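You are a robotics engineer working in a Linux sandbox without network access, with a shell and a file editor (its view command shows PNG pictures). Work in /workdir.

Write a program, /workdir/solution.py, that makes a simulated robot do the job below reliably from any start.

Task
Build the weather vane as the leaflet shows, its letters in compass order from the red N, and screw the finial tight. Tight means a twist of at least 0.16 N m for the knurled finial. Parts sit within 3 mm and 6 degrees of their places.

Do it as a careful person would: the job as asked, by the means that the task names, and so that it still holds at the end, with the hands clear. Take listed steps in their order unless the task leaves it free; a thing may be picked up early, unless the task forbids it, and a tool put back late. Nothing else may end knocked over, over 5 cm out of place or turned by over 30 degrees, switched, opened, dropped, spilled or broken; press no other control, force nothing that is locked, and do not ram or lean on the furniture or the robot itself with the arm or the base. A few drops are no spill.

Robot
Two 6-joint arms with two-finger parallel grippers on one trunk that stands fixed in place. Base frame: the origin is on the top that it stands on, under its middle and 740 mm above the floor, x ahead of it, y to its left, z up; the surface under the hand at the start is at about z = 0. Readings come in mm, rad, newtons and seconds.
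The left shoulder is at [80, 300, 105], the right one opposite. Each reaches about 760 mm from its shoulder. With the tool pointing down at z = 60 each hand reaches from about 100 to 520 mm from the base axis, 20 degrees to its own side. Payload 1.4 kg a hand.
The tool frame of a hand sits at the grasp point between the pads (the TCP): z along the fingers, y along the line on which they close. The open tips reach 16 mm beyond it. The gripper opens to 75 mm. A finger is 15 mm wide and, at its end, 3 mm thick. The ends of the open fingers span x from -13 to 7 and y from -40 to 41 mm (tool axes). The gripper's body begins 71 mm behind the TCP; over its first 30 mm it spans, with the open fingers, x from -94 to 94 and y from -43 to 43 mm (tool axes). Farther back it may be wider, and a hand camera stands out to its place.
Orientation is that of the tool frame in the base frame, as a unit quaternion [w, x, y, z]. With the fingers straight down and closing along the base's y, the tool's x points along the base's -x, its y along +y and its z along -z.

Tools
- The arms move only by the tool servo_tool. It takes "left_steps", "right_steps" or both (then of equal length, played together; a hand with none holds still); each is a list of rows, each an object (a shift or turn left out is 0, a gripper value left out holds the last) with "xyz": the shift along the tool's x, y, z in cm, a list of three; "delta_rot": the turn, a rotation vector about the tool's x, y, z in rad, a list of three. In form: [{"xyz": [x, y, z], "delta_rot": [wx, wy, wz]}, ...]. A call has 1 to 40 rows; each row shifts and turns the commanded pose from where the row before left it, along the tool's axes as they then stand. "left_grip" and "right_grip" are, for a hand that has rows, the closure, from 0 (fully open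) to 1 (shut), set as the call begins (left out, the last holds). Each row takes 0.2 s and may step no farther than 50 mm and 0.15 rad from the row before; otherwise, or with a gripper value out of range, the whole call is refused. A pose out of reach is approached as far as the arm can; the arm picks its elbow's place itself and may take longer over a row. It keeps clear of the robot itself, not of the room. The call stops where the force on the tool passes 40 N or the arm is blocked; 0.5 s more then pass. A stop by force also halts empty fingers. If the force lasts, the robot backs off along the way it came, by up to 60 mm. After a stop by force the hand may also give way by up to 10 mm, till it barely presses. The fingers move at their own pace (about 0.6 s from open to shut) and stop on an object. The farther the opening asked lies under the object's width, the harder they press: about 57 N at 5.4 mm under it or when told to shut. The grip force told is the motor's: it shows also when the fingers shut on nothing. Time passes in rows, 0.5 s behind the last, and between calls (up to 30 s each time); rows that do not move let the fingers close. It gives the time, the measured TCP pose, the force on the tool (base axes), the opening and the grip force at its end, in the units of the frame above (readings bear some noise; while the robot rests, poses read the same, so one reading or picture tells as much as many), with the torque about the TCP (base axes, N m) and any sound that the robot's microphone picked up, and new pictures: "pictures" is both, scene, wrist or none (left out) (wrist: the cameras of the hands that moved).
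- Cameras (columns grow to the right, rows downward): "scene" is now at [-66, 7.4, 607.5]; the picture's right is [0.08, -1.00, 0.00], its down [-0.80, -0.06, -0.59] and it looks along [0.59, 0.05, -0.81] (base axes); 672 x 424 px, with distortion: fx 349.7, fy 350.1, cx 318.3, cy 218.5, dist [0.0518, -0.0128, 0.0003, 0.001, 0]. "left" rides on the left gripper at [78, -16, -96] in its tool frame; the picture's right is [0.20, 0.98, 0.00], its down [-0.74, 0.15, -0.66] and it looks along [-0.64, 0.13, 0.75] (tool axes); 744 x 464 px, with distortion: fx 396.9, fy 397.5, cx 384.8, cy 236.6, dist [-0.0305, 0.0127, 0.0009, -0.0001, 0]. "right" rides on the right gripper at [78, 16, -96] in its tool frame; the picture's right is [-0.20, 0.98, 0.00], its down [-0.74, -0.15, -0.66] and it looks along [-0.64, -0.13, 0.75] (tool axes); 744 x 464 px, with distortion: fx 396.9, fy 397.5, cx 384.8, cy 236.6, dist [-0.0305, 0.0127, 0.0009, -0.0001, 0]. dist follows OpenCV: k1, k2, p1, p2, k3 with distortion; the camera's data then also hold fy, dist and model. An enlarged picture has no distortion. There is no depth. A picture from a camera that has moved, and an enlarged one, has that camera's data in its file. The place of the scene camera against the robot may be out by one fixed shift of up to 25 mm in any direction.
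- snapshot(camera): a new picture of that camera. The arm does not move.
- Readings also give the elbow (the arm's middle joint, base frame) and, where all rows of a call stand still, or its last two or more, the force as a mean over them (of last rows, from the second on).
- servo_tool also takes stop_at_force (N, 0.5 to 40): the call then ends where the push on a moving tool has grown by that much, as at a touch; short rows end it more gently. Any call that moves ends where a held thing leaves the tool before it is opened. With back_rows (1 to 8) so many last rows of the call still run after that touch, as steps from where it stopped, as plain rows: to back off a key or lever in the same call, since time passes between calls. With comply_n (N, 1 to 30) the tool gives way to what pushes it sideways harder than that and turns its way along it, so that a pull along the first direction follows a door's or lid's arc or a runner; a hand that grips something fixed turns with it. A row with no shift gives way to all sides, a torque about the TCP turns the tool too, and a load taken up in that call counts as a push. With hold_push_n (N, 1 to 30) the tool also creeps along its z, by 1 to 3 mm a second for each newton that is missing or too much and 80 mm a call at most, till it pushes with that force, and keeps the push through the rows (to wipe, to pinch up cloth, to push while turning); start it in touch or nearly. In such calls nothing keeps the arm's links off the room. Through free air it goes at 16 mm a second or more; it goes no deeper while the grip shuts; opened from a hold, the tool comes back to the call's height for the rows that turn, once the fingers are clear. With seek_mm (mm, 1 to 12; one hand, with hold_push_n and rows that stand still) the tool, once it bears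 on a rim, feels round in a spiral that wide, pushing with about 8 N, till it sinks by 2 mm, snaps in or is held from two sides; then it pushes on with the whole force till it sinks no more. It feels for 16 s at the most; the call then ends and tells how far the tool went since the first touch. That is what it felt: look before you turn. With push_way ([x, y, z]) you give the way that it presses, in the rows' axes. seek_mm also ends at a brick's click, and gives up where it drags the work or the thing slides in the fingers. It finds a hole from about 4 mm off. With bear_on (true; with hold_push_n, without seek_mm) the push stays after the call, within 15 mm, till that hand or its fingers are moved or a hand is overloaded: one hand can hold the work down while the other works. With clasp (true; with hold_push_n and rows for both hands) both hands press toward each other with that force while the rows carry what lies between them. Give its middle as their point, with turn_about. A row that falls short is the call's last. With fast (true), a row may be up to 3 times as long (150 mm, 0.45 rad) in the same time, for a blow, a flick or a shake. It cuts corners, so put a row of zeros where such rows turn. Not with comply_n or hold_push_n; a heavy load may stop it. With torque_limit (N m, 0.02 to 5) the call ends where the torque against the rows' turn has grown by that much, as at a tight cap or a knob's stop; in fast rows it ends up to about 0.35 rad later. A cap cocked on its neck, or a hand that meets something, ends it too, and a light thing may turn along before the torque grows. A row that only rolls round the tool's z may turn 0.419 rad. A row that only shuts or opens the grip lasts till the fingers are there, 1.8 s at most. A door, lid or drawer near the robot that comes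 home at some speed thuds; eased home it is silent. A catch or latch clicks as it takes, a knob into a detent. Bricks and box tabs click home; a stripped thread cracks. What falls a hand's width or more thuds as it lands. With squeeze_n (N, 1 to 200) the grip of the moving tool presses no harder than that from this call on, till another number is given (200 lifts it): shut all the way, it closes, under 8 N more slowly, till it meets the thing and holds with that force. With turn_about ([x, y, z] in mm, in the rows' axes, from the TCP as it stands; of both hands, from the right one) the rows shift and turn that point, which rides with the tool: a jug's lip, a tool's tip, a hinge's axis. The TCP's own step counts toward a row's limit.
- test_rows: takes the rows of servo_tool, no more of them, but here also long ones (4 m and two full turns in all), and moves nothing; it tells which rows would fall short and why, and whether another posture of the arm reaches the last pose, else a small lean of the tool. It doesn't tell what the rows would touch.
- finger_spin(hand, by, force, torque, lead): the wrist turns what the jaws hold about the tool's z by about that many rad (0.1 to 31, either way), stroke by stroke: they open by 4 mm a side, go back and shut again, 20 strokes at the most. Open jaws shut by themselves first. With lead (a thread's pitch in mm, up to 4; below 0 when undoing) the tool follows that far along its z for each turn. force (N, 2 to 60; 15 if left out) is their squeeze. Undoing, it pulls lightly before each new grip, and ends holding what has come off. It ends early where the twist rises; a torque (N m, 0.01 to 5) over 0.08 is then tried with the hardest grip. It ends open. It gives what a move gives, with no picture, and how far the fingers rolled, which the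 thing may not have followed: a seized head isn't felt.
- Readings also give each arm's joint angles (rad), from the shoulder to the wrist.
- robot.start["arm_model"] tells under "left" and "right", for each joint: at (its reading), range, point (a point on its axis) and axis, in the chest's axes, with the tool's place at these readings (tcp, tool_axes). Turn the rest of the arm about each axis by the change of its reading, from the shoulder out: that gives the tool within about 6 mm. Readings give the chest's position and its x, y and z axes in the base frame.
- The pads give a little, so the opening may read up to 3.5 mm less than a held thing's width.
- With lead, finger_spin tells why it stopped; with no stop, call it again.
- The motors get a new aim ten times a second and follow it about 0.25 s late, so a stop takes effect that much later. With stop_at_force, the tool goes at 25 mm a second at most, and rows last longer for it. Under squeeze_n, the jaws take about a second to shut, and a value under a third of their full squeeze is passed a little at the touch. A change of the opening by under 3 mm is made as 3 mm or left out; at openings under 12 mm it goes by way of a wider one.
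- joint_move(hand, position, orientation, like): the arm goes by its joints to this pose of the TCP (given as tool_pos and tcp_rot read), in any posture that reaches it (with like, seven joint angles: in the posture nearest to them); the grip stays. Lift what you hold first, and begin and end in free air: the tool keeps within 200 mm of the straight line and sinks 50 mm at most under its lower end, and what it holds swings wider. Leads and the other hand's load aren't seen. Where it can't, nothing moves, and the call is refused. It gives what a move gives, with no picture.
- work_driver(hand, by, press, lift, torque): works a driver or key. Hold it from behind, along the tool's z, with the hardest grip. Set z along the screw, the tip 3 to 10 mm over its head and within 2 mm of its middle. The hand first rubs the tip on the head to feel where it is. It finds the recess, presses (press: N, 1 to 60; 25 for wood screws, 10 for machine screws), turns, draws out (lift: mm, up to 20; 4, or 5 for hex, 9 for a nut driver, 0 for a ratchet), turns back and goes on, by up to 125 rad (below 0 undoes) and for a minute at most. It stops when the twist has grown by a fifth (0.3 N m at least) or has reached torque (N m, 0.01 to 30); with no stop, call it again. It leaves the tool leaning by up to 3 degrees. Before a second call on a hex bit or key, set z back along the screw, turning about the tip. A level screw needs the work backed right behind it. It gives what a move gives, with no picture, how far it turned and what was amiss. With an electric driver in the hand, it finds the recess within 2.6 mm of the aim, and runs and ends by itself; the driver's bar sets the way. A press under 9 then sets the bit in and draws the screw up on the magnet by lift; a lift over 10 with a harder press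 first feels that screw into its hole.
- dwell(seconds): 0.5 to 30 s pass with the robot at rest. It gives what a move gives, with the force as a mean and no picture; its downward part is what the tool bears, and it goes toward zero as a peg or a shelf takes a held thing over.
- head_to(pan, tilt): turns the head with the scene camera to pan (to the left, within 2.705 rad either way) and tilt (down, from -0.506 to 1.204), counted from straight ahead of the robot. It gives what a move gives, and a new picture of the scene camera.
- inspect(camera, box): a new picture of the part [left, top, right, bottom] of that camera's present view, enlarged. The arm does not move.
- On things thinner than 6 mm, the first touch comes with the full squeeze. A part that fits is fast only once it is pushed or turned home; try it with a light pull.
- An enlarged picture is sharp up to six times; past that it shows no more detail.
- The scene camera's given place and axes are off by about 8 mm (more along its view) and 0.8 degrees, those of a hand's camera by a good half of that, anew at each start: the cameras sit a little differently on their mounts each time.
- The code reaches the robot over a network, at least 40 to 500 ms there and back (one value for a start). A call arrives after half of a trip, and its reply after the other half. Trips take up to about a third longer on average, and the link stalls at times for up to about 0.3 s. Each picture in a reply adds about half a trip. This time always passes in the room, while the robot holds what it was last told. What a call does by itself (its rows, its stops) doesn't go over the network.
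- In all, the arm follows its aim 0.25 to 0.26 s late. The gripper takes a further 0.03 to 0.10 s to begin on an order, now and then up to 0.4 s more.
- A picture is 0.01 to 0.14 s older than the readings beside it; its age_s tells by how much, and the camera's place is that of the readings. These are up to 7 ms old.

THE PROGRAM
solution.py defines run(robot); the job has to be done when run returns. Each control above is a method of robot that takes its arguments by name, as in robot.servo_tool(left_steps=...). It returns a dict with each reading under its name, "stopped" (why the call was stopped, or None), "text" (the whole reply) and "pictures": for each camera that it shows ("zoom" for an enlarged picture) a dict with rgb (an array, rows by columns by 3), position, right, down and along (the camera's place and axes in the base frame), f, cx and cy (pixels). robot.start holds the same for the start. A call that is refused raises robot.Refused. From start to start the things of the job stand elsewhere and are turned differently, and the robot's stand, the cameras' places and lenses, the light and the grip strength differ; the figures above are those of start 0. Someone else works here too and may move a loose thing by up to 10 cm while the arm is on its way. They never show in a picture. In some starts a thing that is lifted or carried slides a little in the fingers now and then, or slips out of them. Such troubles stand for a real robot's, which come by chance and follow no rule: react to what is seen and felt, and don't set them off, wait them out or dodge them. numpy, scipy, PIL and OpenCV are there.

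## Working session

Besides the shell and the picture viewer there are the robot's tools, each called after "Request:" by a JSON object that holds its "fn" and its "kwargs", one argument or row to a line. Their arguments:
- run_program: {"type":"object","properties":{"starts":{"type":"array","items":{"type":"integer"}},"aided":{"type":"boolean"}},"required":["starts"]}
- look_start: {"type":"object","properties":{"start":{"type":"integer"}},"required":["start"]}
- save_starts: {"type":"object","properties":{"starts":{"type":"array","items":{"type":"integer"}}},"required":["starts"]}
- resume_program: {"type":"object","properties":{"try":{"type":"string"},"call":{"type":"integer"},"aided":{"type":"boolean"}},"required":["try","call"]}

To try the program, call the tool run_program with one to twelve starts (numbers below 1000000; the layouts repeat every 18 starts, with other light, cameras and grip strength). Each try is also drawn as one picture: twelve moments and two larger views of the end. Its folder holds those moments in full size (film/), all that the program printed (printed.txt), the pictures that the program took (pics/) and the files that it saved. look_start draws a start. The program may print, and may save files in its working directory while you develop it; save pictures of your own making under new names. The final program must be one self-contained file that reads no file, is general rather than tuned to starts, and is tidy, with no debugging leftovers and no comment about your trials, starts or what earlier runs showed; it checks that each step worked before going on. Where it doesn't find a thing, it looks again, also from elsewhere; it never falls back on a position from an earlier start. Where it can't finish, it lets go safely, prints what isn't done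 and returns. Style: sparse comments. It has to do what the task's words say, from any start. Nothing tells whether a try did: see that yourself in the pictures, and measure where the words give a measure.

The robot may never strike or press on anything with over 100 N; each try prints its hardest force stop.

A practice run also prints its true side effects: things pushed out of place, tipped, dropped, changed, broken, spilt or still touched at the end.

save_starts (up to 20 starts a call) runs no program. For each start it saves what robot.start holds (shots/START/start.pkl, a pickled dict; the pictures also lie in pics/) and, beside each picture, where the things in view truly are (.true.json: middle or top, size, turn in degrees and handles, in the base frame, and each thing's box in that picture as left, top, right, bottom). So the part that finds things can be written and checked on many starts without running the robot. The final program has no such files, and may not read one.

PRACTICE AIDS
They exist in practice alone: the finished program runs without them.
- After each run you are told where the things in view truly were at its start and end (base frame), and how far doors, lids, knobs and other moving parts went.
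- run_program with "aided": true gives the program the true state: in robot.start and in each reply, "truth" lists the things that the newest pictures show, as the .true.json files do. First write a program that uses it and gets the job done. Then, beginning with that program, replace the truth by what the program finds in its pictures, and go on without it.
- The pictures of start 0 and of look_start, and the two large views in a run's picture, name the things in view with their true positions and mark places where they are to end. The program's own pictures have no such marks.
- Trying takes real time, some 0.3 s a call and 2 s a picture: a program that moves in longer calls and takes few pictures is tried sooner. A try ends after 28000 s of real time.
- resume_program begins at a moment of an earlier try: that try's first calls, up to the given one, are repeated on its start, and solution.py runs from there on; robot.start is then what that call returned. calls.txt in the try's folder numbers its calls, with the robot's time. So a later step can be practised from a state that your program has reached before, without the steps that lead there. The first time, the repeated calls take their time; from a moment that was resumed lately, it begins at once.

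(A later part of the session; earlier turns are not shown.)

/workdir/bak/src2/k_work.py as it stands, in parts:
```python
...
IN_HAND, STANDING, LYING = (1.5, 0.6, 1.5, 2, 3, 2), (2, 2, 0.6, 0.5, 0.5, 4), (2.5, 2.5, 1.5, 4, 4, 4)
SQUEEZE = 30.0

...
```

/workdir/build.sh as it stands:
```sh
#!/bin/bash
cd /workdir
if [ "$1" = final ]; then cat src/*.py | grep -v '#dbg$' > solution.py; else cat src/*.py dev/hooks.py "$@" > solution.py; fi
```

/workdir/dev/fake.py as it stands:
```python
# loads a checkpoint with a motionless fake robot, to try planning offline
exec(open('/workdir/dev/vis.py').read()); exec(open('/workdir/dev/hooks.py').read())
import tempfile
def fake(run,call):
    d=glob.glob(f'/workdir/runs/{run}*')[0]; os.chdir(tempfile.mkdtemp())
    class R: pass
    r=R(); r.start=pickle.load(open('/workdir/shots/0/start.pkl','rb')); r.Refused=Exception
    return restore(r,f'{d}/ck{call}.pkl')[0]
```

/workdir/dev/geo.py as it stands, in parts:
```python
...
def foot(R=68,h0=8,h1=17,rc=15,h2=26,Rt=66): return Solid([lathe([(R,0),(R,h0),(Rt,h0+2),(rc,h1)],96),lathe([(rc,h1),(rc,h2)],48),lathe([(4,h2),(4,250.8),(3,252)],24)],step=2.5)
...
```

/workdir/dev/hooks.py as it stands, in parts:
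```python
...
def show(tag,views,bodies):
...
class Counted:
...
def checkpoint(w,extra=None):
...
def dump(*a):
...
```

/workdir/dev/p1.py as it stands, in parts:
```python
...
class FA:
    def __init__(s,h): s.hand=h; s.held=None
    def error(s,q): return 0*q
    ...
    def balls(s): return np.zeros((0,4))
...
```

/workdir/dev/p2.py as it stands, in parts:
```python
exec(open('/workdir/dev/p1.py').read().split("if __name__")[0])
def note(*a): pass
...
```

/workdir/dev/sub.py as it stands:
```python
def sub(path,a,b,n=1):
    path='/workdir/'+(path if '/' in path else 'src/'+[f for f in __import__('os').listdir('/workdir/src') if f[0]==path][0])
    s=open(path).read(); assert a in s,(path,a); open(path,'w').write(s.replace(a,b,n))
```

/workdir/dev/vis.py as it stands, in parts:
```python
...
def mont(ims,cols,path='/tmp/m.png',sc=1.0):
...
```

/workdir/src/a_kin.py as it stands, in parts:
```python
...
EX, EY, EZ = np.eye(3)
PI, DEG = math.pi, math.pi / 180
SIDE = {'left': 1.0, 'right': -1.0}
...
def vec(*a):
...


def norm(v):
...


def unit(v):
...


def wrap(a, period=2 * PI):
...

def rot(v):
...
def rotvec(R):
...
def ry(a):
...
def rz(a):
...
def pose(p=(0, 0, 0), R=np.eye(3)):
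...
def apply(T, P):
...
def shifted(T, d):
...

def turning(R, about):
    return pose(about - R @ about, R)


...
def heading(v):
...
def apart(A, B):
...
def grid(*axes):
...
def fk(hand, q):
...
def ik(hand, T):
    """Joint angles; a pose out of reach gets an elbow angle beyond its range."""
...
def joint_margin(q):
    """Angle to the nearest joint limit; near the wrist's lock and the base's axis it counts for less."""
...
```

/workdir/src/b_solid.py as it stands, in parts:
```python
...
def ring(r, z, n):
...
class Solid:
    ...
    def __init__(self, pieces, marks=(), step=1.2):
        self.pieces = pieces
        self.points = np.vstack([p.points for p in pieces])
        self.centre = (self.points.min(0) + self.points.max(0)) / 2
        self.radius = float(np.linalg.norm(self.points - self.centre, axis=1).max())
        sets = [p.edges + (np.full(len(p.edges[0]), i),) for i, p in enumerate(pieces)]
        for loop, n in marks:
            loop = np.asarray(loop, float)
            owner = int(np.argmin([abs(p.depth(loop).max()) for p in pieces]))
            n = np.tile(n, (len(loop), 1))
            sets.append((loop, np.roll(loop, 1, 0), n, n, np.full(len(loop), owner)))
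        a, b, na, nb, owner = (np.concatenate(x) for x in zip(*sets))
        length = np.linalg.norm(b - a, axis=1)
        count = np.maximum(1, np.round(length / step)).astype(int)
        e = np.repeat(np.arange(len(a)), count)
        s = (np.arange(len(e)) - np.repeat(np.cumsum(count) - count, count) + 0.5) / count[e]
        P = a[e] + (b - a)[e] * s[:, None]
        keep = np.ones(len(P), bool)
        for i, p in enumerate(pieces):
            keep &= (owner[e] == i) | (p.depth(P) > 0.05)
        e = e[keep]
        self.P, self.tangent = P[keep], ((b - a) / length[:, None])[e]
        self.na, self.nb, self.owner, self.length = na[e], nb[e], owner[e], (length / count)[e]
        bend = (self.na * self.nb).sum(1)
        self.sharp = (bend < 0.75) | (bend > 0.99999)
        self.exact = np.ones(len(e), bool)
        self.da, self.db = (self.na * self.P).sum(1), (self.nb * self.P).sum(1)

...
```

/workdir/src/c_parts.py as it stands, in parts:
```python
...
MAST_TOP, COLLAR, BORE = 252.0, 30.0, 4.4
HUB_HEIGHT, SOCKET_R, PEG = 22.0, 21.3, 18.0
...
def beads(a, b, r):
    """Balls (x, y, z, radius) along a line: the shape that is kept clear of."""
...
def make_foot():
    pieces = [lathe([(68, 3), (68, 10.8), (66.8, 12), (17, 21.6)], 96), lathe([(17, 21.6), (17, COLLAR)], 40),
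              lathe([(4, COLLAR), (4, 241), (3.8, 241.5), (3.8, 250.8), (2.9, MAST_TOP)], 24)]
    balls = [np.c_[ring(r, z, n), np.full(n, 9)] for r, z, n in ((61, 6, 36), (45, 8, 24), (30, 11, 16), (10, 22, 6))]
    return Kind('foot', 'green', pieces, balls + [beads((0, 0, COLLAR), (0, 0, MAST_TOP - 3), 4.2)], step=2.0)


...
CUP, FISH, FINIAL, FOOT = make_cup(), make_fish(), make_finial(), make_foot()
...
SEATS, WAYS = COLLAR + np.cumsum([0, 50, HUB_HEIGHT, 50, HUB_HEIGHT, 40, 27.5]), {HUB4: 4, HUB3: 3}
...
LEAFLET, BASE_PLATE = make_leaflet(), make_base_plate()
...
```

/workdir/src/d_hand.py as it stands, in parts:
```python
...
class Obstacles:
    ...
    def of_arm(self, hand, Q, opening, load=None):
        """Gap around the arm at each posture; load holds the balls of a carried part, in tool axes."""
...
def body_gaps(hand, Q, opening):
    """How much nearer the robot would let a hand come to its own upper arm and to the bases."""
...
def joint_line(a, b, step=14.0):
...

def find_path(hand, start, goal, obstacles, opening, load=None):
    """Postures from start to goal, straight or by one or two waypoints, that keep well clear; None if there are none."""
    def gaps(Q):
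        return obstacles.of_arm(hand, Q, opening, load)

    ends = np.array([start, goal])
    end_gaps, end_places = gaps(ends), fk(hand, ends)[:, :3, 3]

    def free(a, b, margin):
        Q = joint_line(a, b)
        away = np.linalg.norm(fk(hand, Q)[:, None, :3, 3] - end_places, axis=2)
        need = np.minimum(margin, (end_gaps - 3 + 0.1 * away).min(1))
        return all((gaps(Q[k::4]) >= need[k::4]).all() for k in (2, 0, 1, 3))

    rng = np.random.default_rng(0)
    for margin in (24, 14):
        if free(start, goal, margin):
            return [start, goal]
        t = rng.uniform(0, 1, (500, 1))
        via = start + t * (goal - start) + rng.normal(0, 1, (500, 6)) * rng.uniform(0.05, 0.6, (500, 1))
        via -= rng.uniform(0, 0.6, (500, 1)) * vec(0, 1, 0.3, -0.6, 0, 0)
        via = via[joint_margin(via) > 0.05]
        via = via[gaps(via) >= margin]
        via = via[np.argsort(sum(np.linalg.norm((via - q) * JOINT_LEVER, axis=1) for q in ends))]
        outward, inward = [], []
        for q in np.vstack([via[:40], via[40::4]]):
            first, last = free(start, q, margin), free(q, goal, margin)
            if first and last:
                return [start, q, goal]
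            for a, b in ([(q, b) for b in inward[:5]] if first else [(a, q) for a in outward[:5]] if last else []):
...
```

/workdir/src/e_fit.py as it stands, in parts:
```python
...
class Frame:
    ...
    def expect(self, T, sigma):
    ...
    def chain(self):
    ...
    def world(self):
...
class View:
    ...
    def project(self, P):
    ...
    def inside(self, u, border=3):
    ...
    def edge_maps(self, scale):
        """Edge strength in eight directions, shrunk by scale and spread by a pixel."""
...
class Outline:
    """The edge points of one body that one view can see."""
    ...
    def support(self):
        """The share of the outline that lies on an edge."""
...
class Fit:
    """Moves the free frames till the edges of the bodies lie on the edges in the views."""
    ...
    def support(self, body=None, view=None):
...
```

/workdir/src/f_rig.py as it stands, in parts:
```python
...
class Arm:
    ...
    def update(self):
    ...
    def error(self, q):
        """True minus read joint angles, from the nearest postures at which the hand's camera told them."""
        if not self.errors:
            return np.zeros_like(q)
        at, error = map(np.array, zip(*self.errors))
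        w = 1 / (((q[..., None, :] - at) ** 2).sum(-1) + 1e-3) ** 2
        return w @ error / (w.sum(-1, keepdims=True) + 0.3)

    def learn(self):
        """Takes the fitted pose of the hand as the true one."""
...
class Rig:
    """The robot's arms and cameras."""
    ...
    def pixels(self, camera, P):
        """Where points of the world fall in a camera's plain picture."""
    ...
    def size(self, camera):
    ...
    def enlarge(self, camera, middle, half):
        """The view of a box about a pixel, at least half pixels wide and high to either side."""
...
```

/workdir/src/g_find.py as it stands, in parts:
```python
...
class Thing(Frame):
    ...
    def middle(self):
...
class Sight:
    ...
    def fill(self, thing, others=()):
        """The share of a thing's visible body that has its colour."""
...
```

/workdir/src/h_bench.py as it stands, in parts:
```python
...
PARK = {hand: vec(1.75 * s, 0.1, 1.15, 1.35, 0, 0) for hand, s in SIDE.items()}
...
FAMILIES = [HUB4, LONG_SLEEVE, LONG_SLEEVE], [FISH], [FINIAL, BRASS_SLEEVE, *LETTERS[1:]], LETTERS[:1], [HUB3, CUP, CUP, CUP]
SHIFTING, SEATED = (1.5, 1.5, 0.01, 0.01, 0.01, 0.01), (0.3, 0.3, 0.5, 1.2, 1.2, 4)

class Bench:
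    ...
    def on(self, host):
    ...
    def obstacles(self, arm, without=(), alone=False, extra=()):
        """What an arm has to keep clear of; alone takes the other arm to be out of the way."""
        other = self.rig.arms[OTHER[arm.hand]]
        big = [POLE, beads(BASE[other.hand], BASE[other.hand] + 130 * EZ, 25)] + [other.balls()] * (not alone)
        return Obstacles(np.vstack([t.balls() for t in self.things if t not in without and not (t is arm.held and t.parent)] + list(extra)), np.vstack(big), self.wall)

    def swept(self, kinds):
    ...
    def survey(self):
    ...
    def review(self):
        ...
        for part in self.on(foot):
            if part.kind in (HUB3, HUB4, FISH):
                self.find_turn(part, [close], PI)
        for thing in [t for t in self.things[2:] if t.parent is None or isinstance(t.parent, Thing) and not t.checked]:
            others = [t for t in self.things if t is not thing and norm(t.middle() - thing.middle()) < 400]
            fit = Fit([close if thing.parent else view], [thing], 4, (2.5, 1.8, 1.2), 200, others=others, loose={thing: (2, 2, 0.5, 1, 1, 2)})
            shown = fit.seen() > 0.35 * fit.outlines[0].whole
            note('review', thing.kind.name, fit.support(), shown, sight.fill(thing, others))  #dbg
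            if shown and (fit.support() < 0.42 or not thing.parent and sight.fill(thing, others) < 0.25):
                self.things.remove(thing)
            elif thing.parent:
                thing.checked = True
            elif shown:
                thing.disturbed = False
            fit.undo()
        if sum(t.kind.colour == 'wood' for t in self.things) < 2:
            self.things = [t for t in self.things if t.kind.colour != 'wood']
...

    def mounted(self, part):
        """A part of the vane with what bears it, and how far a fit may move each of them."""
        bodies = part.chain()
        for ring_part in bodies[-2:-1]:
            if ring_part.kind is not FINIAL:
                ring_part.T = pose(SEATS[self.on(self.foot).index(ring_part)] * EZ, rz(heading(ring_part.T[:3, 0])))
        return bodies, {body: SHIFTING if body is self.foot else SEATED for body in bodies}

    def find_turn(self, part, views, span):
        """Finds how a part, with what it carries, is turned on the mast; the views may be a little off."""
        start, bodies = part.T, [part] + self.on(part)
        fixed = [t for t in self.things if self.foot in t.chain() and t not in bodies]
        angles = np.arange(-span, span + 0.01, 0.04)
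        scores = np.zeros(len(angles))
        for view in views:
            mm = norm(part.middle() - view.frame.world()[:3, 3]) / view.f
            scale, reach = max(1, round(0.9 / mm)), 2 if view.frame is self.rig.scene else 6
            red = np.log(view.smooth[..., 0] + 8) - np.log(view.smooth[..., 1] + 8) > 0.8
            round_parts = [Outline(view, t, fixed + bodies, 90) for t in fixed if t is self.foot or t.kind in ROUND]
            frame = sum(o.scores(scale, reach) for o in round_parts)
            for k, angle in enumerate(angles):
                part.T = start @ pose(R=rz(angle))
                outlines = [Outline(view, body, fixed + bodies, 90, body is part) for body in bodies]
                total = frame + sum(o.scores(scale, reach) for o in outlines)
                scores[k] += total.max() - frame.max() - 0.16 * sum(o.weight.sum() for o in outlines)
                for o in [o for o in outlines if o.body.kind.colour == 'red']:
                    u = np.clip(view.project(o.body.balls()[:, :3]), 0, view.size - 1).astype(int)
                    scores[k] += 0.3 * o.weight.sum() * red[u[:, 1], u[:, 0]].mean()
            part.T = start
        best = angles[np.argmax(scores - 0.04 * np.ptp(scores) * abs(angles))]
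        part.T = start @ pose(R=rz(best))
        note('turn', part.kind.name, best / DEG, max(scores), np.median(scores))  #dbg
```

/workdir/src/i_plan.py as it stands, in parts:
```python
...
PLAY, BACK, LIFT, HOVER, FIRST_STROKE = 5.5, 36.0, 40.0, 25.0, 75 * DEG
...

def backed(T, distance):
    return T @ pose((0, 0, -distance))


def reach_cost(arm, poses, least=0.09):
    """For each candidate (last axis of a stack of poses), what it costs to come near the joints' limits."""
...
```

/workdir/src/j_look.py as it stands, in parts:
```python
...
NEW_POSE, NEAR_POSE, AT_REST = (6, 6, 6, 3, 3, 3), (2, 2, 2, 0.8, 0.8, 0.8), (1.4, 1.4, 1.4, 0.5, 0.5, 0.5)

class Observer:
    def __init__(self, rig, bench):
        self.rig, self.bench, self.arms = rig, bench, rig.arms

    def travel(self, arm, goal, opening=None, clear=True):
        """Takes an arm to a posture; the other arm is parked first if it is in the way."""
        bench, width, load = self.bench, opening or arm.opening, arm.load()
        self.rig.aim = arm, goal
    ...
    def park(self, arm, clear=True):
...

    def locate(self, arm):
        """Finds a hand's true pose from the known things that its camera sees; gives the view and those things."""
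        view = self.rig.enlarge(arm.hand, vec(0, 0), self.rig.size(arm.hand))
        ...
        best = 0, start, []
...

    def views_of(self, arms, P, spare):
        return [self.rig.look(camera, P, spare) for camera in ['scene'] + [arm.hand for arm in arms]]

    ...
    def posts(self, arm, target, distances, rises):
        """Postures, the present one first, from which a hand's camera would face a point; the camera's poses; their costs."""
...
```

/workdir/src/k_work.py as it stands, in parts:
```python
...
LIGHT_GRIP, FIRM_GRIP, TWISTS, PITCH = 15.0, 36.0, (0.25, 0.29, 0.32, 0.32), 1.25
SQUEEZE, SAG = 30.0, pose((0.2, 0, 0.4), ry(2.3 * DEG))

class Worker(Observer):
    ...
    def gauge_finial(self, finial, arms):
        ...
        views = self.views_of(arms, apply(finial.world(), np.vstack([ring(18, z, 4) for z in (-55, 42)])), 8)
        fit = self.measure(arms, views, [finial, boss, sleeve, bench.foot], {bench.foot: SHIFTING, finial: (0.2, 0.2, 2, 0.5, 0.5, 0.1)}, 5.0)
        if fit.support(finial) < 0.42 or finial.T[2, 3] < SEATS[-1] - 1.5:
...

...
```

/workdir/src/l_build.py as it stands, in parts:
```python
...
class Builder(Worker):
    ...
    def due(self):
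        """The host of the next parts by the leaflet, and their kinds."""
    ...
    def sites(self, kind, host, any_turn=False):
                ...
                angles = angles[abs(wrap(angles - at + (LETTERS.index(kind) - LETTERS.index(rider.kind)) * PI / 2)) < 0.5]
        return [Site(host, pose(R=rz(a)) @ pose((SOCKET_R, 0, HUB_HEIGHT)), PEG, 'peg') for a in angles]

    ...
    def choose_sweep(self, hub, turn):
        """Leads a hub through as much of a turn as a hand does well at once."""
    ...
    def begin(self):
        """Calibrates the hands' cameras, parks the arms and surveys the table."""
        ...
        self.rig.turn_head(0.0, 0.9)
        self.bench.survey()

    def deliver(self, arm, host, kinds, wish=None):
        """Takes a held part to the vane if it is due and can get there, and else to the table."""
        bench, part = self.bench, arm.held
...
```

```bash
cd /workdir; cat > /tmp/a.py <<'EOF'
exec(open('/workdir/dev/fake.py').read())
def note(*a): print(*map(_fmt,a))
w=fake('026_start2',416); b=w.bench
host,kinds=w.due(); print(b.foot.T[:3,3],[ (t.kind.name,heading(t.world()[:3,0])/DEG) for t in b.on(host)])
p=w.choose_sweep(host,135*DEG); arm=p.arm
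print(arm.hand,p.cost,p.turn/DEG,p.part.kind.name)
T=backed(p.part.world()@p.grasp,BACK); g=ik(arm.hand,T); print(g,T[:3,3],T[:3,2])
for a in w.arms.values(): a.q=PARK[a.hand]
O=b.obstacles(arm); Q=joint_line(arm.q,g); print(O.of_arm(arm.hand,Q,17).round())
t=time.time(); print(find_path(arm.hand,arm.q,g,O,17),time.time()-t)
Q=ik(arm.hand,np.array([backed(T,d) for d in range(0,100,10)])); print(O.of_arm(arm.hand,Q,17).round(),joint_margin(Q), body_gaps(arm.hand,Q,np.full((10,1),17)).ravel())
Q=ik(arm.hand,np.array([shifted(T,d*EZ) for d in range(0,100,10)])); print(O.of_arm(arm.hand,Q,17).round(),joint_margin(Q))
EOF
python /tmp/a.py
```

```text
[220.08  79.69   0.01] [('north letter', np.float64(32.18706529906279)), ('west letter', np.float64(121.5130591667123))]
left 4.878506529014203 45.0 west letter
[-0.84 -0.69  2.24  1.04  0.11  0.15] [174.35 155.49 147.51] [ 0.27 -0.46 -0.84]
[35. 35. 35. 35. 35. 35. 35. 35. 35. 35. 35. 35. 35. 35. 35. 35. 35. 35. 35. 35. 35. 35. 35. 35. 35. 35. 35. 35. 35. 35. 35. 35. 35. 35. 35. 35. 35. 35. 35. 35. 35. 35. 35. 35. 35. 35. 35. 35. 35.
 35. 35. 35. 35. 35. 35. 35. 35. 35. 35. 35. 35. 35. 35. 35. 35. 35. 35. 35. 35. 35. 35. 35. 35. 35. 35. 35. 35. 35. 35. 35. 35. 35. 35. 35. 35. 35. 35. 35. 35. 35. 35. 35. 33. 29. 28. 22. 17. 12.
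  6.  0. -5.  0.  5.]
[array([1.75, 0.1 , 1.15, 1.35, 0.  , 0.  ]), array([ 0.28, -0.55,  1.8 ,  1.36,  1.03, -0.37]), array([-0.84, -0.69,  2.24,  1.04,  0.11,  0.15])] 0.42731332778930664
[ 5.  6. 10. 13. 20. 29. 33. 35. 35. 35.] [0.31 0.29 0.28 0.26 0.24 0.22 0.21 0.19 0.16 0.12] [19.52 21.62 23.82 26.09 28.38 30.66 32.9  34.85 36.14 37.23]
[ 5.  5.  9. 16. 26. 34. 35. 35. 35. 35.] [0.31 0.31 0.31 0.31 0.31 0.31 0.3  0.26 0.23 0.2 ]
```

```bash
cd /workdir; mkdir -p bak/src4; cp src/* bak/src4/; cat > /tmp/e.py <<'EOF'
exec(open('/workdir/dev/sub.py').read())
# geometry
sub('i','''def backed(T, distance):
    return T @ pose((0, 0, -distance))


''','')
sub('a','''def turning(''','''def backed(T, distance):
    return T @ pose((0, 0, -distance))


def turning(''')
# thread marks
sub('b','n = np.tile(n, (len(loop), 1))','n = np.broadcast_to(n, loop.shape)')
sub('c','''(4, 241), (3.8, 241.5), (3.8, 250.8), (2.9, MAST_TOP)], 24)]''','''(4, 241), (3.8, 250.2), (2.6, MAST_TOP)], 24)]
    thread = [(ring(r, z, 24), unit(ring(1, 0, 24))) for r, z in ((4, 241.1), (3.8, 250.1))]''')
sub('c','MAST_TOP - 3), 4.2)], step=2.0)','MAST_TOP - 3), 4.2)], thread * 2, 2.0)')
# exits
sub('d','''def find_path(hand, start, goal, obstacles, opening, load=None):
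    """Postures from start to goal, straight or by one or two waypoints, that keep well clear; None if there are none."""
    def gaps(Q):
        return obstacles.of_arm(hand, Q, opening, load)

    ends = np.array([start, goal])
''','''def find_path(hand, start, goal, obstacles, opening, load=None):
    """Postures from start to goal that keep well clear, leaving and entering narrow places straight; None if there are none."""
    def gaps(Q):
        return obstacles.of_arm(hand, Q, opening, load)

    def way_out(q):
        T, best = fk(hand, q), (gaps(q[None])[0] + 3, q)
        for back, up in ((45, 0), (30, 30), (0, 45), (80, 0), (55, 55), (0, 90)):
            Q = joint_line(q, ik(hand, shifted(backed(T, back), up * EZ)))
            gap = gaps(Q)
            if best[0] < 22 and joint_margin(Q[-1]) > 0.05 and gap.min() > gap[0] - 2 and gap[-1] > best[0]:
                best = gap[-1], Q[-1]
        return best[1]

    path = find_way(hand, way_out(start), way_out(goal), gaps) if norm(goal - start) > 0.25 else None
    return [start, *path, goal] if path else find_way(hand, start, goal, gaps)


def find_way(hand, start, goal, gaps):
    """Joins two postures, straight or by one or two waypoints."""
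    ends = np.array([start, goal])
''')
sub('f','w.sum(-1, keepdims=True) + 0.3)','w.sum(-1, keepdims=True) + 0.003)')
# seats
sub('h','''SHIFTING, SEATED = (1.5, 1.5, 0.01, 0.01, 0.01, 0.01), (0.3, 0.3, 0.5, 1.2, 1.2, 4)''',
'''SHIFTING, PLANTED = (2, 2, 0.01, 0.01, 0.01, 0.01), (0.4, 0.4, 0.01, 0.01, 0.01, 0.01)
SEATED, PEGGED = (0.3, 0.3, 0.4, 1, 1, 4), (0.3, 0.3, 0.4, 1, 1, 2)
SOCKET, SAG = pose((SOCKET_R, 0, HUB_HEIGHT)), pose((0.2, 0, 0.4), ry(2.3 * DEG))''')
sub('k','SQUEEZE, SAG = 30.0, pose((0.2, 0, 0.4), ry(2.3 * DEG))','SQUEEZE = 30.0')
sub('l','pose(R=rz(a)) @ pose((SOCKET_R, 0, HUB_HEIGHT))','pose(R=rz(a)) @ SOCKET')
sub('h','''        bodies = part.chain()
        for ring_part in bodies[-2:-1]:
            if ring_part.kind is not FINIAL:
                ring_part.T = pose(SEATS[self.on(self.foot).index(ring_part)] * EZ, rz(heading(ring_part.T[:3, 0])))
        return bodies, {body: SHIFTING if body is self.foot else SEATED for body in bodies}
''','''        self.reseat()
        bodies = part.chain()
        bodies += [t for hub in bodies[-2:-1] for t in self.on(hub) if riders and t is not part]
        return bodies, {body: (PLANTED, SEATED, PEGGED)[len(body.chain()) - 1] for body in bodies}
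''')
sub('h','''    def mounted(self, part):''','''    def reseat(self):
        """Puts what is on the vane at its seat; a hub that is loaded on one side tips that way."""
        for part, seat in zip(self.on(self.foot), SEATS[:-1]):
            R, load = rz(heading(part.T[:3, 0])), np.zeros(3)
            for rider in self.on(part):
                at = heading(rider.T[:3, 3])
                rider.T = pose(R=rz(at - wrap(at, part.kind.period))) @ SOCKET @ SAG
                load += R @ rider.T[:3, 0]
            part.T = pose(seat * EZ, rot(1.5 * DEG * np.cross(EZ, load) / max(1.0, norm(load))) @ R)

    def mounted(self, part, riders=False):''')
sub('h','''        start, bodies = part.T, [part] + self.on(part)''','''        self.reseat()
        start, bodies = part.T, [part] + self.on(part)''')
sub('h','''            if shown and (fit.support() < 0.42 or not thing.parent and sight.fill(thing, others) < 0.25):''',
'''            faults = (fit.support() < 0.42) + (sight.fill(thing, others) < 0.25)
            if shown and faults > (thing.parent is not None):''')
sub('k','{bench.foot: SHIFTING, finial:','{bench.foot: (1, 1) + PLANTED[2:], finial:')
EOF
python /tmp/e.py; cat > /tmp/a.py <<'EOF'
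exec(open('/workdir/dev/vis.py').read())
for q in ((-0.3,-0.2,1.9,1.3,0,0),(-0.3,-0.3,1.5,1.5,0,0),(-0.8,0,1.4,1.5,0,0),(-0.8,0.1,1.5,1.3,0,0),(0.2,0.1,1.3,1.5,0,-0.6),(0.2,0.1,1.3,1.5,0,0.6)):
    T=fk('left',vec(*q)); eye=apply(T,(78,-16,-96)); d=T[:3,:3]@vec(-0.64,0.13,0.75); print(q,T[:3,3],eye,eye-d*eye[2]/d[2])
EOF
python /tmp/a.py
```

```text
(-0.3, -0.2, 1.9, 1.3, 0, 0) [259.27 238.36 147.52] [167.83 249.9  231.55] [432.28 216.41   0.  ]
(-0.3, -0.3, 1.5, 1.5, 0, 0) [262.06 237.5  265.82] [150.77 255.17 319.27] [859.04 143.48   0.  ]
(-0.8, 0, 1.4, 1.5, 0, 0) [245.34 109.17 225.88] [165.09 168.83 300.43] [505.29 -83.98   0.  ]
(-0.8, 0.1, 1.5, 1.3, 0, 0) [274.44  79.21 176.61] [194.19 138.87 251.16] [478.6  -72.48   0.  ]
(0.2, 0.1, 1.3, 1.5, 0, -0.6) [358.8  335.22 226.4 ] [295.   263.88 306.37] [550.01 552.1    0.  ]
(0.2, 0.1, 1.3, 1.5, 0, 0.6) [348.93 383.92 226.4 ] [250.44 395.42 302.05] [663.41 345.11   0.  ]
```

```bash
cd /workdir; cat > /tmp/e.py <<'EOF'
exec(open('/workdir/dev/sub.py').read())
s=open('src/j_look.py').read()
a=s.index('    def locate(self, arm):'); b=s.index('    def views_of(')
s=s[:a]+'''    def calibrate_arm(self, arm):
        """Learns an arm's reading error from postures high over the large things."""
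        large = [t for t in self.bench.things if t.kind.colour in ('green', 'wood')]
        for thing in sorted(large, key=lambda t: -SIDE[arm.hand] * t.T[1, 3]):
            Q, _, cost = self.posts(arm, thing.T[:3, 3], (380, 440, 500), (36, 46, 56))
            if np.isfinite(cost.min()):
                self.travel(arm, Q[cost.argmin()])
                self.locate(arm)
        self.park(arm)

    def locate(self, arm):
        """Finds a hand's true pose from the known things that its camera sees; gives the view and those things."""
        view = self.rig.enlarge(arm.hand, vec(0, 0), self.rig.size(arm.hand))
        dump(self, [arm], [view], [], {}, 0, ())  #dbg
        return view, self.locate_in(arm, view)

    def locate_in(self, arm, view):
        eye, start = view.frame.world(), arm.frame.T
        near = [t for t in self.bench.things if t.kind is not LEAFLET and all(t is not a.held for a in self.arms.values())
                and view.inside(view.project(t.balls()[:, :3])).mean() > 0.05 and norm(t.middle() - eye[:3, 3]) < 700]
        best = 0, start, []
        for turn in camera_turns(view, near, (5 if arm.errors else 10) * DEG):
            arm.frame.T = turning(rot(eye[:3, :3] @ turn), eye[:3, 3]) @ start
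            arm.frame.expect(start, NEW_POSE if arm.errors else 2 * vec(*NEW_POSE))
            fit = Fit([view], near, search=18, reaches=(9, 7, 5, 3.5, 2.5, 1.8), most=110, others=[arm.held] * bool(arm.held))
            sure = [t for t in near if fit.support(t) > 0.5]
            if sum(map(fit.seen, sure)) > 150 and (len(sure) > 1 or apart(start, arm.frame.T)[0] < 9):
                best = max(best, (fit.support(), arm.frame.T, sure), key=lambda b: b[0])
            if best[0] > 0.65:
                break
        note('locate', arm.hand, best[0], len(near), len(best[2]), vec(*apart(start, best[1])) / (1, DEG))  #dbg
        arm.frame.T = best[1] if best[0] > 0.5 else start
        show('locate', [view], near)  #dbg
        if best[0] > 0.5:
            arm.learn()
        arm.update()
        return best[2] if best[0] > 0.5 else []

'''+s[b:]
s=s.replace('''class Observer:''','''def camera_turns(view, things, span):
    """Some turns of a camera, the likeliest first, that bring the outlines of things onto edges."""
    outlines = [Outline(view, t, things, int(t.solid.radius), False) for t in things]
    if sum(len(o.P) for o in outlines) < 20:
        return []
    u, normal, weight = (np.concatenate([getattr(o, name) for o in outlines]) for name in ('u', 'normal', 'weight'))
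    rays = np.c_[u - view.centre, np.full(len(u), view.f)]
    sectors = np.round(heading(normal) / (PI / 8)).astype(int) % 8
    maps = view.edge_maps(4)
    swings = np.linspace(-span, span, 2 * int(span / 0.01) + 1)
    turns = np.stack(grid(swings, swings, swings[::2]), 1)
    scores = []
    for R in np.array_split(Rot.from_rotvec(turns).as_matrix(), len(swings)):
        x, y = np.clip((view.pixels(rays @ R) + 0.5) / 4, 0, view.size // 4 - 1).astype(int).T
        scores.append(weight @ maps[sectors[:, None], y, x])
    scores, found = np.concatenate(scores) * (1 - 0.1 * (turns ** 2).sum(1) / span ** 2), []
    for _ in range(6):
        found.append(turns[scores.argmax()])
        scores[np.linalg.norm(turns - found[-1], axis=1) < 2 * DEG] = 0
    return found


class Observer:''')
open('src/j_look.py','w').write(s)
sub('h','''[other.balls()] * (not alone)
''','''[other.balls()] * (not alone)
        big += [beads(self.foot.T[:3, 3], apply(self.foot.T, MAST_TOP * EZ), 25)] * (not arm.errors)
''')
sub('l','''        self.bench.survey()
''','''        self.bench.survey()
        for arm in self.arms.values():
            self.calibrate_arm(arm)
''')
sub('dev/p1.py','s.held=None','s.held=None; s.errors=[0]')
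EOF
python /tmp/e.py; cat > /tmp/r.py <<'EOF'
def run(robot):
    rig=Rig(Counted(robot)); w=Builder(rig,Bench(rig))
    try: w.begin()
    except Exception: note('CRASH',traceback.format_exc())
    checkpoint(w)
    for a in rig.arms.values():
        for q,e in a.errors: note('err',a.hand,q,e/DEG,(fk(a.hand,q+e)-fk(a.hand,q))[:3,3])
EOF
./build.sh /tmp/r.py; python -c "import solution"
```

```text
(no output)
```

Request:
{"fn": "run_program", "kwargs": {
  "starts": [2,10,12,16]
}}

```text
start 2: the program ran to its end; ended at 91 s after 38 calls; force stops 0; side effects: none; picture: runs/027_start2/film.png
truly, at the start (base frame, mm): weather vane foot middle [220.0, 79.0, 126.0], turned 122.0 degrees; long sleeve middle [249.0, -65.0, 25.0], turned 91.0 degrees; four-way hub middle [562.0, 59.0, 11.0], turned 18.0 degrees; north letter middle [371.0, 322.0, 44.0], turned 89.0 degrees; east letter middle [243.0, 324.0, 44.0], turned 89.0 degrees; south letter middle [435.0, 321.0, 44.0], turned 89.0 degrees; west letter middle [307.0, 323.0, 44.0], turned 89.0 degrees; long sleeve middle [410.0, 140.0, 25.0], turned -177.0 degrees; three-way hub middle [231.0, -359.0, 11.0], turned -49.0 degrees; wind cup middle [243.0, -160.0, 9.0], turned 57.0 degrees; wind cup middle [407.0, -31.0, 9.0], turned -142.0 degrees; wind cup middle [360.0, -206.0, 29.0], turned -99.0 degrees; brass sleeve middle [325.0, -49.0, 20.0], turned 81.0 degrees; copper fish pointer middle [525.0, -214.0, 16.0], turned 73.0 degrees; knurled finial middle [376.0, 183.0, 14.0], turned 3.0 degrees; letter rack middle [338.0, 303.0, 16.0], turned 89.0 degrees
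truly, at the end (base frame, mm): weather vane foot middle [220.0, 79.0, 126.0], turned 122.0 degrees; long sleeve middle [249.0, -65.0, 25.0], turned 91.0 degrees; four-way hub middle [562.0, 59.0, 11.0], turned 18.0 degrees; north letter middle [371.0, 322.0, 44.0], turned 89.0 degrees; east letter middle [243.0, 324.0, 44.0], turned 89.0 degrees; south letter middle [435.0, 321.0, 44.0], turned 89.0 degrees; west letter middle [307.0, 323.0, 44.0], turned 89.0 degrees; long sleeve middle [410.0, 140.0, 25.0], turned -177.0 degrees; three-way hub middle [231.0, -359.0, 11.0], turned -49.0 degrees; wind cup middle [243.0, -160.0, 9.0], turned 57.0 degrees; wind cup middle [407.0, -31.0, 9.0], turned -142.0 degrees; wind cup middle [360.0, -206.0, 29.0], turned -99.0 degrees; brass sleeve middle [325.0, -49.0, 20.0], turned 81.0 degrees; copper fish pointer middle [525.0, -214.0, 16.0], turned 73.0 degrees; knurled finial middle [376.0, 183.0, 14.0], turned 3.0 degrees; amber gift box middle [130.0, -1000.0, 11.0], turned -10.0 degrees

start 10: the program ran to its end; ended at 79 s after 37 calls; force stops 0; side effects: none; picture: runs/027_start10/film.png
truly, at the start (base frame, mm): weather vane foot middle [195.0, 18.0, 126.0], turned 118.0 degrees; long sleeve middle [349.0, 51.0, 25.0], turned -91.0 degrees; four-way hub middle [142.0, 181.0, 11.0], turned -23.0 degrees; north letter middle [362.0, 229.0, 44.0], turned 98.0 degrees; east letter middle [235.0, 210.0, 44.0], turned 99.0 degrees; south letter middle [425.0, 238.0, 44.0], turned 99.0 degrees; west letter middle [298.0, 219.0, 44.0], turned 99.0 degrees; long sleeve middle [489.0, -141.0, 25.0], turned 58.0 degrees; three-way hub middle [394.0, -478.0, 11.0], turned -72.0 degrees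; wind cup middle [187.0, -233.0, 9.0], turned -120.0 degrees; wind cup middle [345.0, -69.0, 9.0], turned 150.0 degrees; wind cup middle [470.0, -88.0, 9.0], turned -59.0 degrees; brass sleeve middle [314.0, -15.0, 20.0], turned -158.0 degrees; copper fish pointer middle [625.0, -311.0, 23.0], turned 3.0 degrees; knurled finial middle [181.0, -146.0, 14.0], turned 112.0 degrees; wind cup rack middle [473.0, -294.0, 22.0], turned -101.0 degrees
truly, at the end (base frame, mm): weather vane foot middle [195.0, 18.0, 126.0], turned 118.0 degrees; long sleeve middle [349.0, 51.0, 25.0], turned -91.0 degrees; four-way hub middle [142.0, 181.0, 11.0], turned -23.0 degrees; north letter middle [362.0, 229.0, 44.0], turned 98.0 degrees; east letter middle [235.0, 210.0, 44.0], turned 99.0 degrees; south letter middle [425.0, 238.0, 44.0], turned 99.0 degrees; west letter middle [298.0, 219.0, 44.0], turned 99.0 degrees; long sleeve middle [489.0, -141.0, 25.0], turned 58.0 degrees; three-way hub middle [394.0, -478.0, 11.0], turned -72.0 degrees; wind cup middle [187.0, -233.0, 9.0], turned -120.0 degrees; wind cup middle [345.0, -69.0, 9.0], turned 150.0 degrees; wind cup middle [470.0, -88.0, 9.0], turned -59.0 degrees; brass sleeve middle [314.0, -15.0, 20.0], turned -158.0 degrees; copper fish pointer middle [625.0, -311.0, 23.0], turned 3.0 degrees; knurled finial middle [181.0, -146.0, 14.0], turned 112.0 degrees

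start 12: the program ran to its end; ended at 95 s after 40 calls; force stops 0; side effects: none; picture: runs/027_start12/film.png
truly, at the start (base frame, mm): weather vane foot middle [184.0, 117.0, 126.0], turned 6.0 degrees; long sleeve middle [337.0, 116.0, 25.0], turned 99.0 degrees; four-way hub middle [170.0, 352.0, 11.0], turned 165.0 degrees; north letter middle [419.0, 403.0, 44.0], turned 108.0 degrees; east letter middle [298.0, 362.0, 44.0], turned 108.0 degrees; south letter middle [480.0, 423.0, 44.0], turned 108.0 degrees; west letter middle [359.0, 382.0, 44.0], turned 108.0 degrees; long sleeve middle [588.0, 77.0, 25.0], turned 47.0 degrees; three-way hub middle [608.0, -61.0, 11.0], turned -81.0 degrees; wind cup middle [492.0, -191.0, 23.0], turned 70.0 degrees; wind cup middle [537.0, 41.0, 9.0], turned 149.0 degrees; wind cup middle [312.0, -35.0, 9.0], turned 133.0 degrees; brass sleeve middle [378.0, 65.0, 20.0], turned 180.0 degrees; copper fish pointer middle [330.0, -111.0, 16.0], turned -179.0 degrees; knurled finial middle [138.0, -114.0, 14.0], turned 3.0 degrees; letter rack middle [395.0, 374.0, 16.0], turned 108.0 degrees
truly, at the end (base frame, mm): weather vane foot middle [184.0, 117.0, 126.0], turned 6.0 degrees; long sleeve middle [337.0, 116.0, 25.0], turned 99.0 degrees; four-way hub middle [170.0, 352.0, 11.0], turned 165.0 degrees; north letter middle [419.0, 403.0, 44.0], turned 108.0 degrees; east letter middle [298.0, 362.0, 44.0], turned 108.0 degrees; south letter middle [480.0, 423.0, 44.0], turned 108.0 degrees; west letter middle [359.0, 382.0, 44.0], turned 108.0 degrees; long sleeve middle [588.0, 77.0, 25.0], turned 47.0 degrees; three-way hub middle [608.0, -61.0, 11.0], turned -81.0 degrees; wind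 cup middle [492.0, -191.0, 23.0], turned 70.0 degrees; wind cup middle [537.0, 41.0, 9.0], turned 149.0 degrees; wind cup middle [312.0, -35.0, 9.0], turned 133.0 degrees; brass sleeve middle [378.0, 65.0, 20.0], turned 180.0 degrees; copper fish pointer middle [330.0, -111.0, 16.0], turned -179.0 degrees; knurled finial middle [138.0, -114.0, 14.0], turned 3.0 degrees; amber gift box middle [180.0, -950.0, 11.0], turned -10.0 degrees

start 16: the program ran to its end; ended at 98 s after 40 calls; force stops 0; side effects: none; picture: runs/027_start16/film.png
truly, at the start (base frame, mm): weather vane foot middle [139.0, 137.0, 126.0], turned 124.0 degrees; long sleeve middle [327.0, 286.0, 25.0], turned -11.0 degrees; four-way hub middle [209.0, 375.0, 11.0], turned -180.0 degrees; north letter middle [417.0, 479.0, 44.0], turned 98.0 degrees; east letter middle [291.0, 463.0, 44.0], turned 98.0 degrees; south letter middle [481.0, 488.0, 44.0], turned 98.0 degrees; west letter middle [354.0, 471.0, 44.0], turned 98.0 degrees; long sleeve middle [426.0, 225.0, 25.0], turned 53.0 degrees; three-way hub middle [345.0, 161.0, 11.0], turned 107.0 degrees; wind cup middle [289.0, -180.0, 9.0], turned 87.0 degrees; wind cup middle [627.0, -141.0, 11.0], turned -112.0 degrees; wind cup middle [360.0, 99.0, 9.0], turned 172.0 degrees; brass sleeve middle [329.0, 3.0, 20.0], turned 133.0 degrees; copper fish pointer middle [581.0, 170.0, 16.0], turned -42.0 degrees; knurled finial middle [508.0, 42.0, 14.0], turned -123.0 degrees; wind cup rack middle [474.0, -118.0, 22.0], turned -73.0 degrees
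truly, at the end (base frame, mm): weather vane foot middle [139.0, 137.0, 126.0], turned 124.0 degrees; long sleeve middle [327.0, 286.0, 25.0], turned -11.0 degrees; four-way hub middle [209.0, 375.0, 11.0], turned -180.0 degrees; north letter middle [417.0, 479.0, 44.0], turned 98.0 degrees; east letter middle [291.0, 463.0, 44.0], turned 98.0 degrees; south letter middle [481.0, 488.0, 44.0], turned 98.0 degrees; west letter middle [354.0, 471.0, 44.0], turned 98.0 degrees; long sleeve middle [426.0, 225.0, 25.0], turned 53.0 degrees; three-way hub middle [345.0, 161.0, 11.0], turned 107.0 degrees; wind cup middle [289.0, -180.0, 9.0], turned 87.0 degrees; wind cup middle [627.0, -141.0, 11.0], turned -112.0 degrees; wind cup middle [360.0, 99.0, 9.0], turned 172.0 degrees; brass sleeve middle [329.0, 3.0, 20.0], turned 133.0 degrees; copper fish pointer middle [581.0, 170.0, 16.0], turned -42.0 degrees; knurled finial middle [508.0, 42.0, 14.0], turned -123.0 degrees; amber gift box middle [180.0, -850.0, 11.0], turned -10.0 degrees
```

```bash
cd /workdir; for d in runs/027*; do echo $d; grep -v mount $d/log.txt | cut -c1-150; done
```

```text
runs/027_start10
81s c32 i1 locate right 0.67 6 6 [8.32 2.3]
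84s c34 i2 locate right 0.69 11 10 [6.44 0.98]
86s c36 i3 locate right 0.69 7 6 [7.89 0.54]
88s c37 i4 CHECKPOINT 37
88s c37 i4 err right [-0.52 -0.03 1.68 1.28 -0.4 -1.08] [-1.55 -0.87 -0.17 0.16 -0.89 -2.77] [-1.84 -6.09 5.35]
88s c37 i4 err right [0.57 -0.4 1.97 1.34 -0.37 -0.92] [1.37 -1.58 0.16 -0.48 0.72 -0.24] [-1.86 1.61 3.91]
88s c37 i4 err right [0.8 0.39 1.21 1.19 -0.28 -0.6] [0.8 -1.15 1.44 -1.58 0.76 -0.93] [-1.53 2.8 1.56]
runs/027_start12
83s c32 i1 locate left 0.66 10 8 [8.08 2.29]
86s c34 i2 locate left 0.54 5 4 [20.1 2.93]
92s c37 i3 locate right 0.57 8 4 [18.2 3.1]
94s c39 i4 locate right 0.7 10 6 [23.1 1.08]
97s c40 i5 CHECKPOINT 40
97s c40 i5 err left [0.82 -0.39 1.96 1.3 0.37 0.95] [2.35 1.22 -1.63 0.93 0.82 0.05] [-2.08 6.78 3.87]
97s c40 i5 err left [-0.75 0.47 1.06 1.22 0.26 0.6] [-1.56 1.54 -3.71 2.57 -3.44 -3.51] [-2.71 -3.13 4.5]
97s c40 i5 err right [-0.28 -0.38 1.93 1.29 -0.37 -0.92] [-0.66 -1.81 -2.44 2.23 1.98 -0.48] [-6.06 -7.02 15.7]
97s c40 i5 err right [0.8 0.09 1.61 1.25 -0.44 -1.03] [2.11 -1.61 1.38 -3.31 2.68 1.59] [0.38 7.09 2.01]
runs/027_start16
73s c32 i1 locate left 0.67 9 7 [10.3 2.12]
76s c34 i2 locate left 0.67 4 3 [14.4 1.59]
81s c37 i3 locate right 0.67 9 8 [9.82 2.1]
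84s c39 i4 locate right 0.66 12 8 [8.98 0.35]
86s c40 i5 CHECKPOINT 40
86s c40 i5 err left [1.01 -0.37 1.93 1.3 0.36 0.91] [1.22 0.23 -0.72 0.89 -1.66 1.96] [-8.37 5.87 1.57]
86s c40 i5 err left [-0.55 0.41 1.14 1.2 0.3 0.57] [-1.5 0.35 -1.59 0.72 -4.18 -0.6] [1.94 -0.57 3.8]
86s c40 i5 err right [-0.06 0.14 1.53 1.28 -0.39 -1.03] [-1.45 -0.6 -1 0.58 -1.62 -1.55] [1.79 -4.3 8.65]
86s c40 i5 err right [0.94 0.07 1.58 1.29 -0.37 -1.01] [-0.03 -1.07 0.68 -0.93 -1.22 0.06] [-2.64 2.24 3.2]
runs/027_start2
83s c32 i1 locate left 0.66 5 4 [21 6.63]
88s c35 i2 locate right 0.73 9 9 [7.05 2.31]
91s c37 i3 locate right 0.73 12 9 [11.2 1.59]
93s c38 i4 CHECKPOINT 38
93s c38 i4 err left [-0.76 0.54 0.92 1.27 0.27 0.6] [1.28 6.02 -9.11 9.61 -1.72 4.56] [7.5 17.4 -9.07]
93s c38 i4 err right [-0.22 -0.61 2.05 1.31 -0.26 -0.6] [-1.8 -1.26 -0.38 0.23 0.01 0.05] [-2.23 -4.68 4.79]
93s c38 i4 err right [0.66 -0.01 1.67 1.3 -0.41 -1.1] [1.21 -1.35 0.74 -1.37 2.1 2.69] [-1 0.33 2.45]
```

```bash
cd /workdir; cat > dev/t_err3.py <<'EOF'
exec(open('/workdir/dev/vis.py').read())
D=pickle.load(open('/tmp/err.pkl','rb'))
for f in glob.glob('runs/027*/ck*.pkl'):
    st=pickle.load(open(f,'rb'))
    for h in SIDE:
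        run=f.split('/')[1]
        if run.endswith('start2'): D['026_start2',h]+=st['arms'][h]['errors']
        elif len(st['arms'][h]['errors'])>1: D[run,h]=st['arms'][h]['errors']
def d6(A,B): return np.r_[B[:3,3]-A[:3,3], rotvec(B[:3,:3]@A[:3,:3].T)]
def jac(h,q): return np.array([d6(fk(h,q),fk(h,q+1e-4*e))/1e-4 for e in np.eye(6)]).T
for (run,h),S in D.items():
    if run.startswith('025'): continue
    Q=np.array([s[0] for s in S]); E=np.array([s[1] for s in S]); Y=np.array([d6(fk(h,q),fk(h,q+e)) for q,e in S]); out=[]
    J=np.array([jac(h,q) for q in Q])
    for sp,w0,pw in ((0,0.3,0),(4,0.3,0),(4,3,0),(2,3,0),(8,3,0),(4,0.3,1),(4,1,1),(4,3,1),(8,0.3,1)):
        R=[]
        for i in range(len(S)):
            k=np.linalg.norm(Q-Q[i],axis=1)>0.5
            if not k.any(): continue
            w=1/(((Q[i]-Q[k])**2).sum(-1)+1e-3)**2; c=np.zeros(6)
            if sp:
                A=(J[k]/vec(sp,sp,sp,.012,.012,.012)[:,None]); y=(A@E[k][...,None]).ravel(); A=A.reshape(-1,6); c=np.linalg.solve(A.T@A+np.eye(6)/(2*DEG)**2,A.T@y)
            p=J[i]@c+w@(Y[k]-J[k]@c)/(w.sum()+w0) if pw else J[i]@(c+w@(E[k]-c)/(w.sum()+w0))
            r=Y[i]-p; R.append((norm(r[:3]),norm(r[3:])/DEG))
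        R=np.array(R); out.append(f'{np.median(R[:,0]):4.1f}/{np.median(R[:,1]):.1f} {R[:,0].max():2.0f}')
    print(run[4:],h[0],' | '.join(out))
EOF
python dev/t_err3.py
```

```text
start4 l  2.2/0.8  6 |  2.2/0.8  6 |  2.6/0.8  6 |  2.5/0.8  6 |  2.6/0.8  6 |  2.6/0.8  7 |  2.6/0.8  7 |  3.0/0.8  7 |  2.6/0.8  7
start4 r  2.3/1.0  7 |  2.3/1.0  7 |  2.3/0.9  7 |  2.3/0.9  7 |  2.3/0.9  7 |  2.0/0.9  7 |  2.0/0.9  7 |  2.0/0.9  8 |  2.0/0.9  7
start0 l  2.7/0.8  8 |  2.7/0.8  8 |  2.5/0.9  8 |  2.4/0.9  8 |  2.5/0.9  8 |  2.2/0.8  8 |  2.2/0.8  8 |  2.0/0.9  8 |  2.2/0.8  8
start0 r  3.3/1.0  6 |  3.4/0.9  6 |  3.9/0.9  6 |  3.9/0.9  6 |  3.8/0.9  6 |  3.6/0.9  6 |  3.7/0.9  6 |  4.1/1.0  6 |  3.8/0.9  6
start2 l 11.4/1.6 17 | 11.6/0.7 20 |  8.8/0.8 20 |  9.0/1.1 20 |  8.3/0.8 21 |  8.0/0.8 19 |  7.9/0.8 20 |  8.1/0.9 20 |  6.4/0.7 19
start2 r  3.7/0.9  9 |  3.7/0.9  9 |  3.6/0.9  8 |  3.5/0.9  8 |  3.6/0.9  9 |  3.1/0.8  7 |  3.1/0.8  7 |  3.1/0.7  7 |  3.0/0.8  7
start10 r  5.6/0.9  9 |  7.7/0.6 10 |  8.4/0.6  9 |  9.0/0.7  9 |  7.3/0.7  8 |  7.7/0.4  8 |  8.0/0.5  8 |  8.2/0.6  9 |  6.7/0.5  7
start16 l  6.9/2.3  9 |  7.9/1.4 12 |  7.6/1.4 11 |  9.1/1.4 13 |  5.6/1.5  8 |  7.6/1.4 11 |  7.6/1.4 11 |  7.5/1.4 11 |  5.7/1.5  8
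start16 r  8.2/0.5  9 |  8.9/0.4  9 |  8.3/0.4  9 |  8.9/0.5  9 |  7.4/0.4  9 |  8.4/0.5  9 |  8.2/0.5  9 |  8.1/0.5  9 |  7.5/0.5  8
start12 l  7.6/2.8  8 | 11.6/2.9 17 | 11.5/2.8 16 | 12.1/2.8 18 | 10.9/2.9 14 | 11.7/2.9 16 | 11.5/2.8 16 | 11.5/2.8 16 | 11.4/2.9 14
start12 r 17.4/1.6 20 | 20.7/1.1 22 | 19.4/1.1 20 | 21.0/1.1 22 | 16.9/1.1 17 | 19.5/1.1 21 | 19.2/1.1 21 | 19.1/1.1 20 | 17.0/1.1 18
```

```bash
cd /workdir; cat > /tmp/a.py <<'EOF'
exec(open('/workdir/dev/vis.py').read())
mont([cv2.imread(f) for f in sorted(glob.glob('runs/027_start12/i*locate.jpg'))+sorted(glob.glob('runs/027_start2/i*locate.jpg'))[:2]],2)
EOF
python /tmp/a.py
```

```text
(no output)
```

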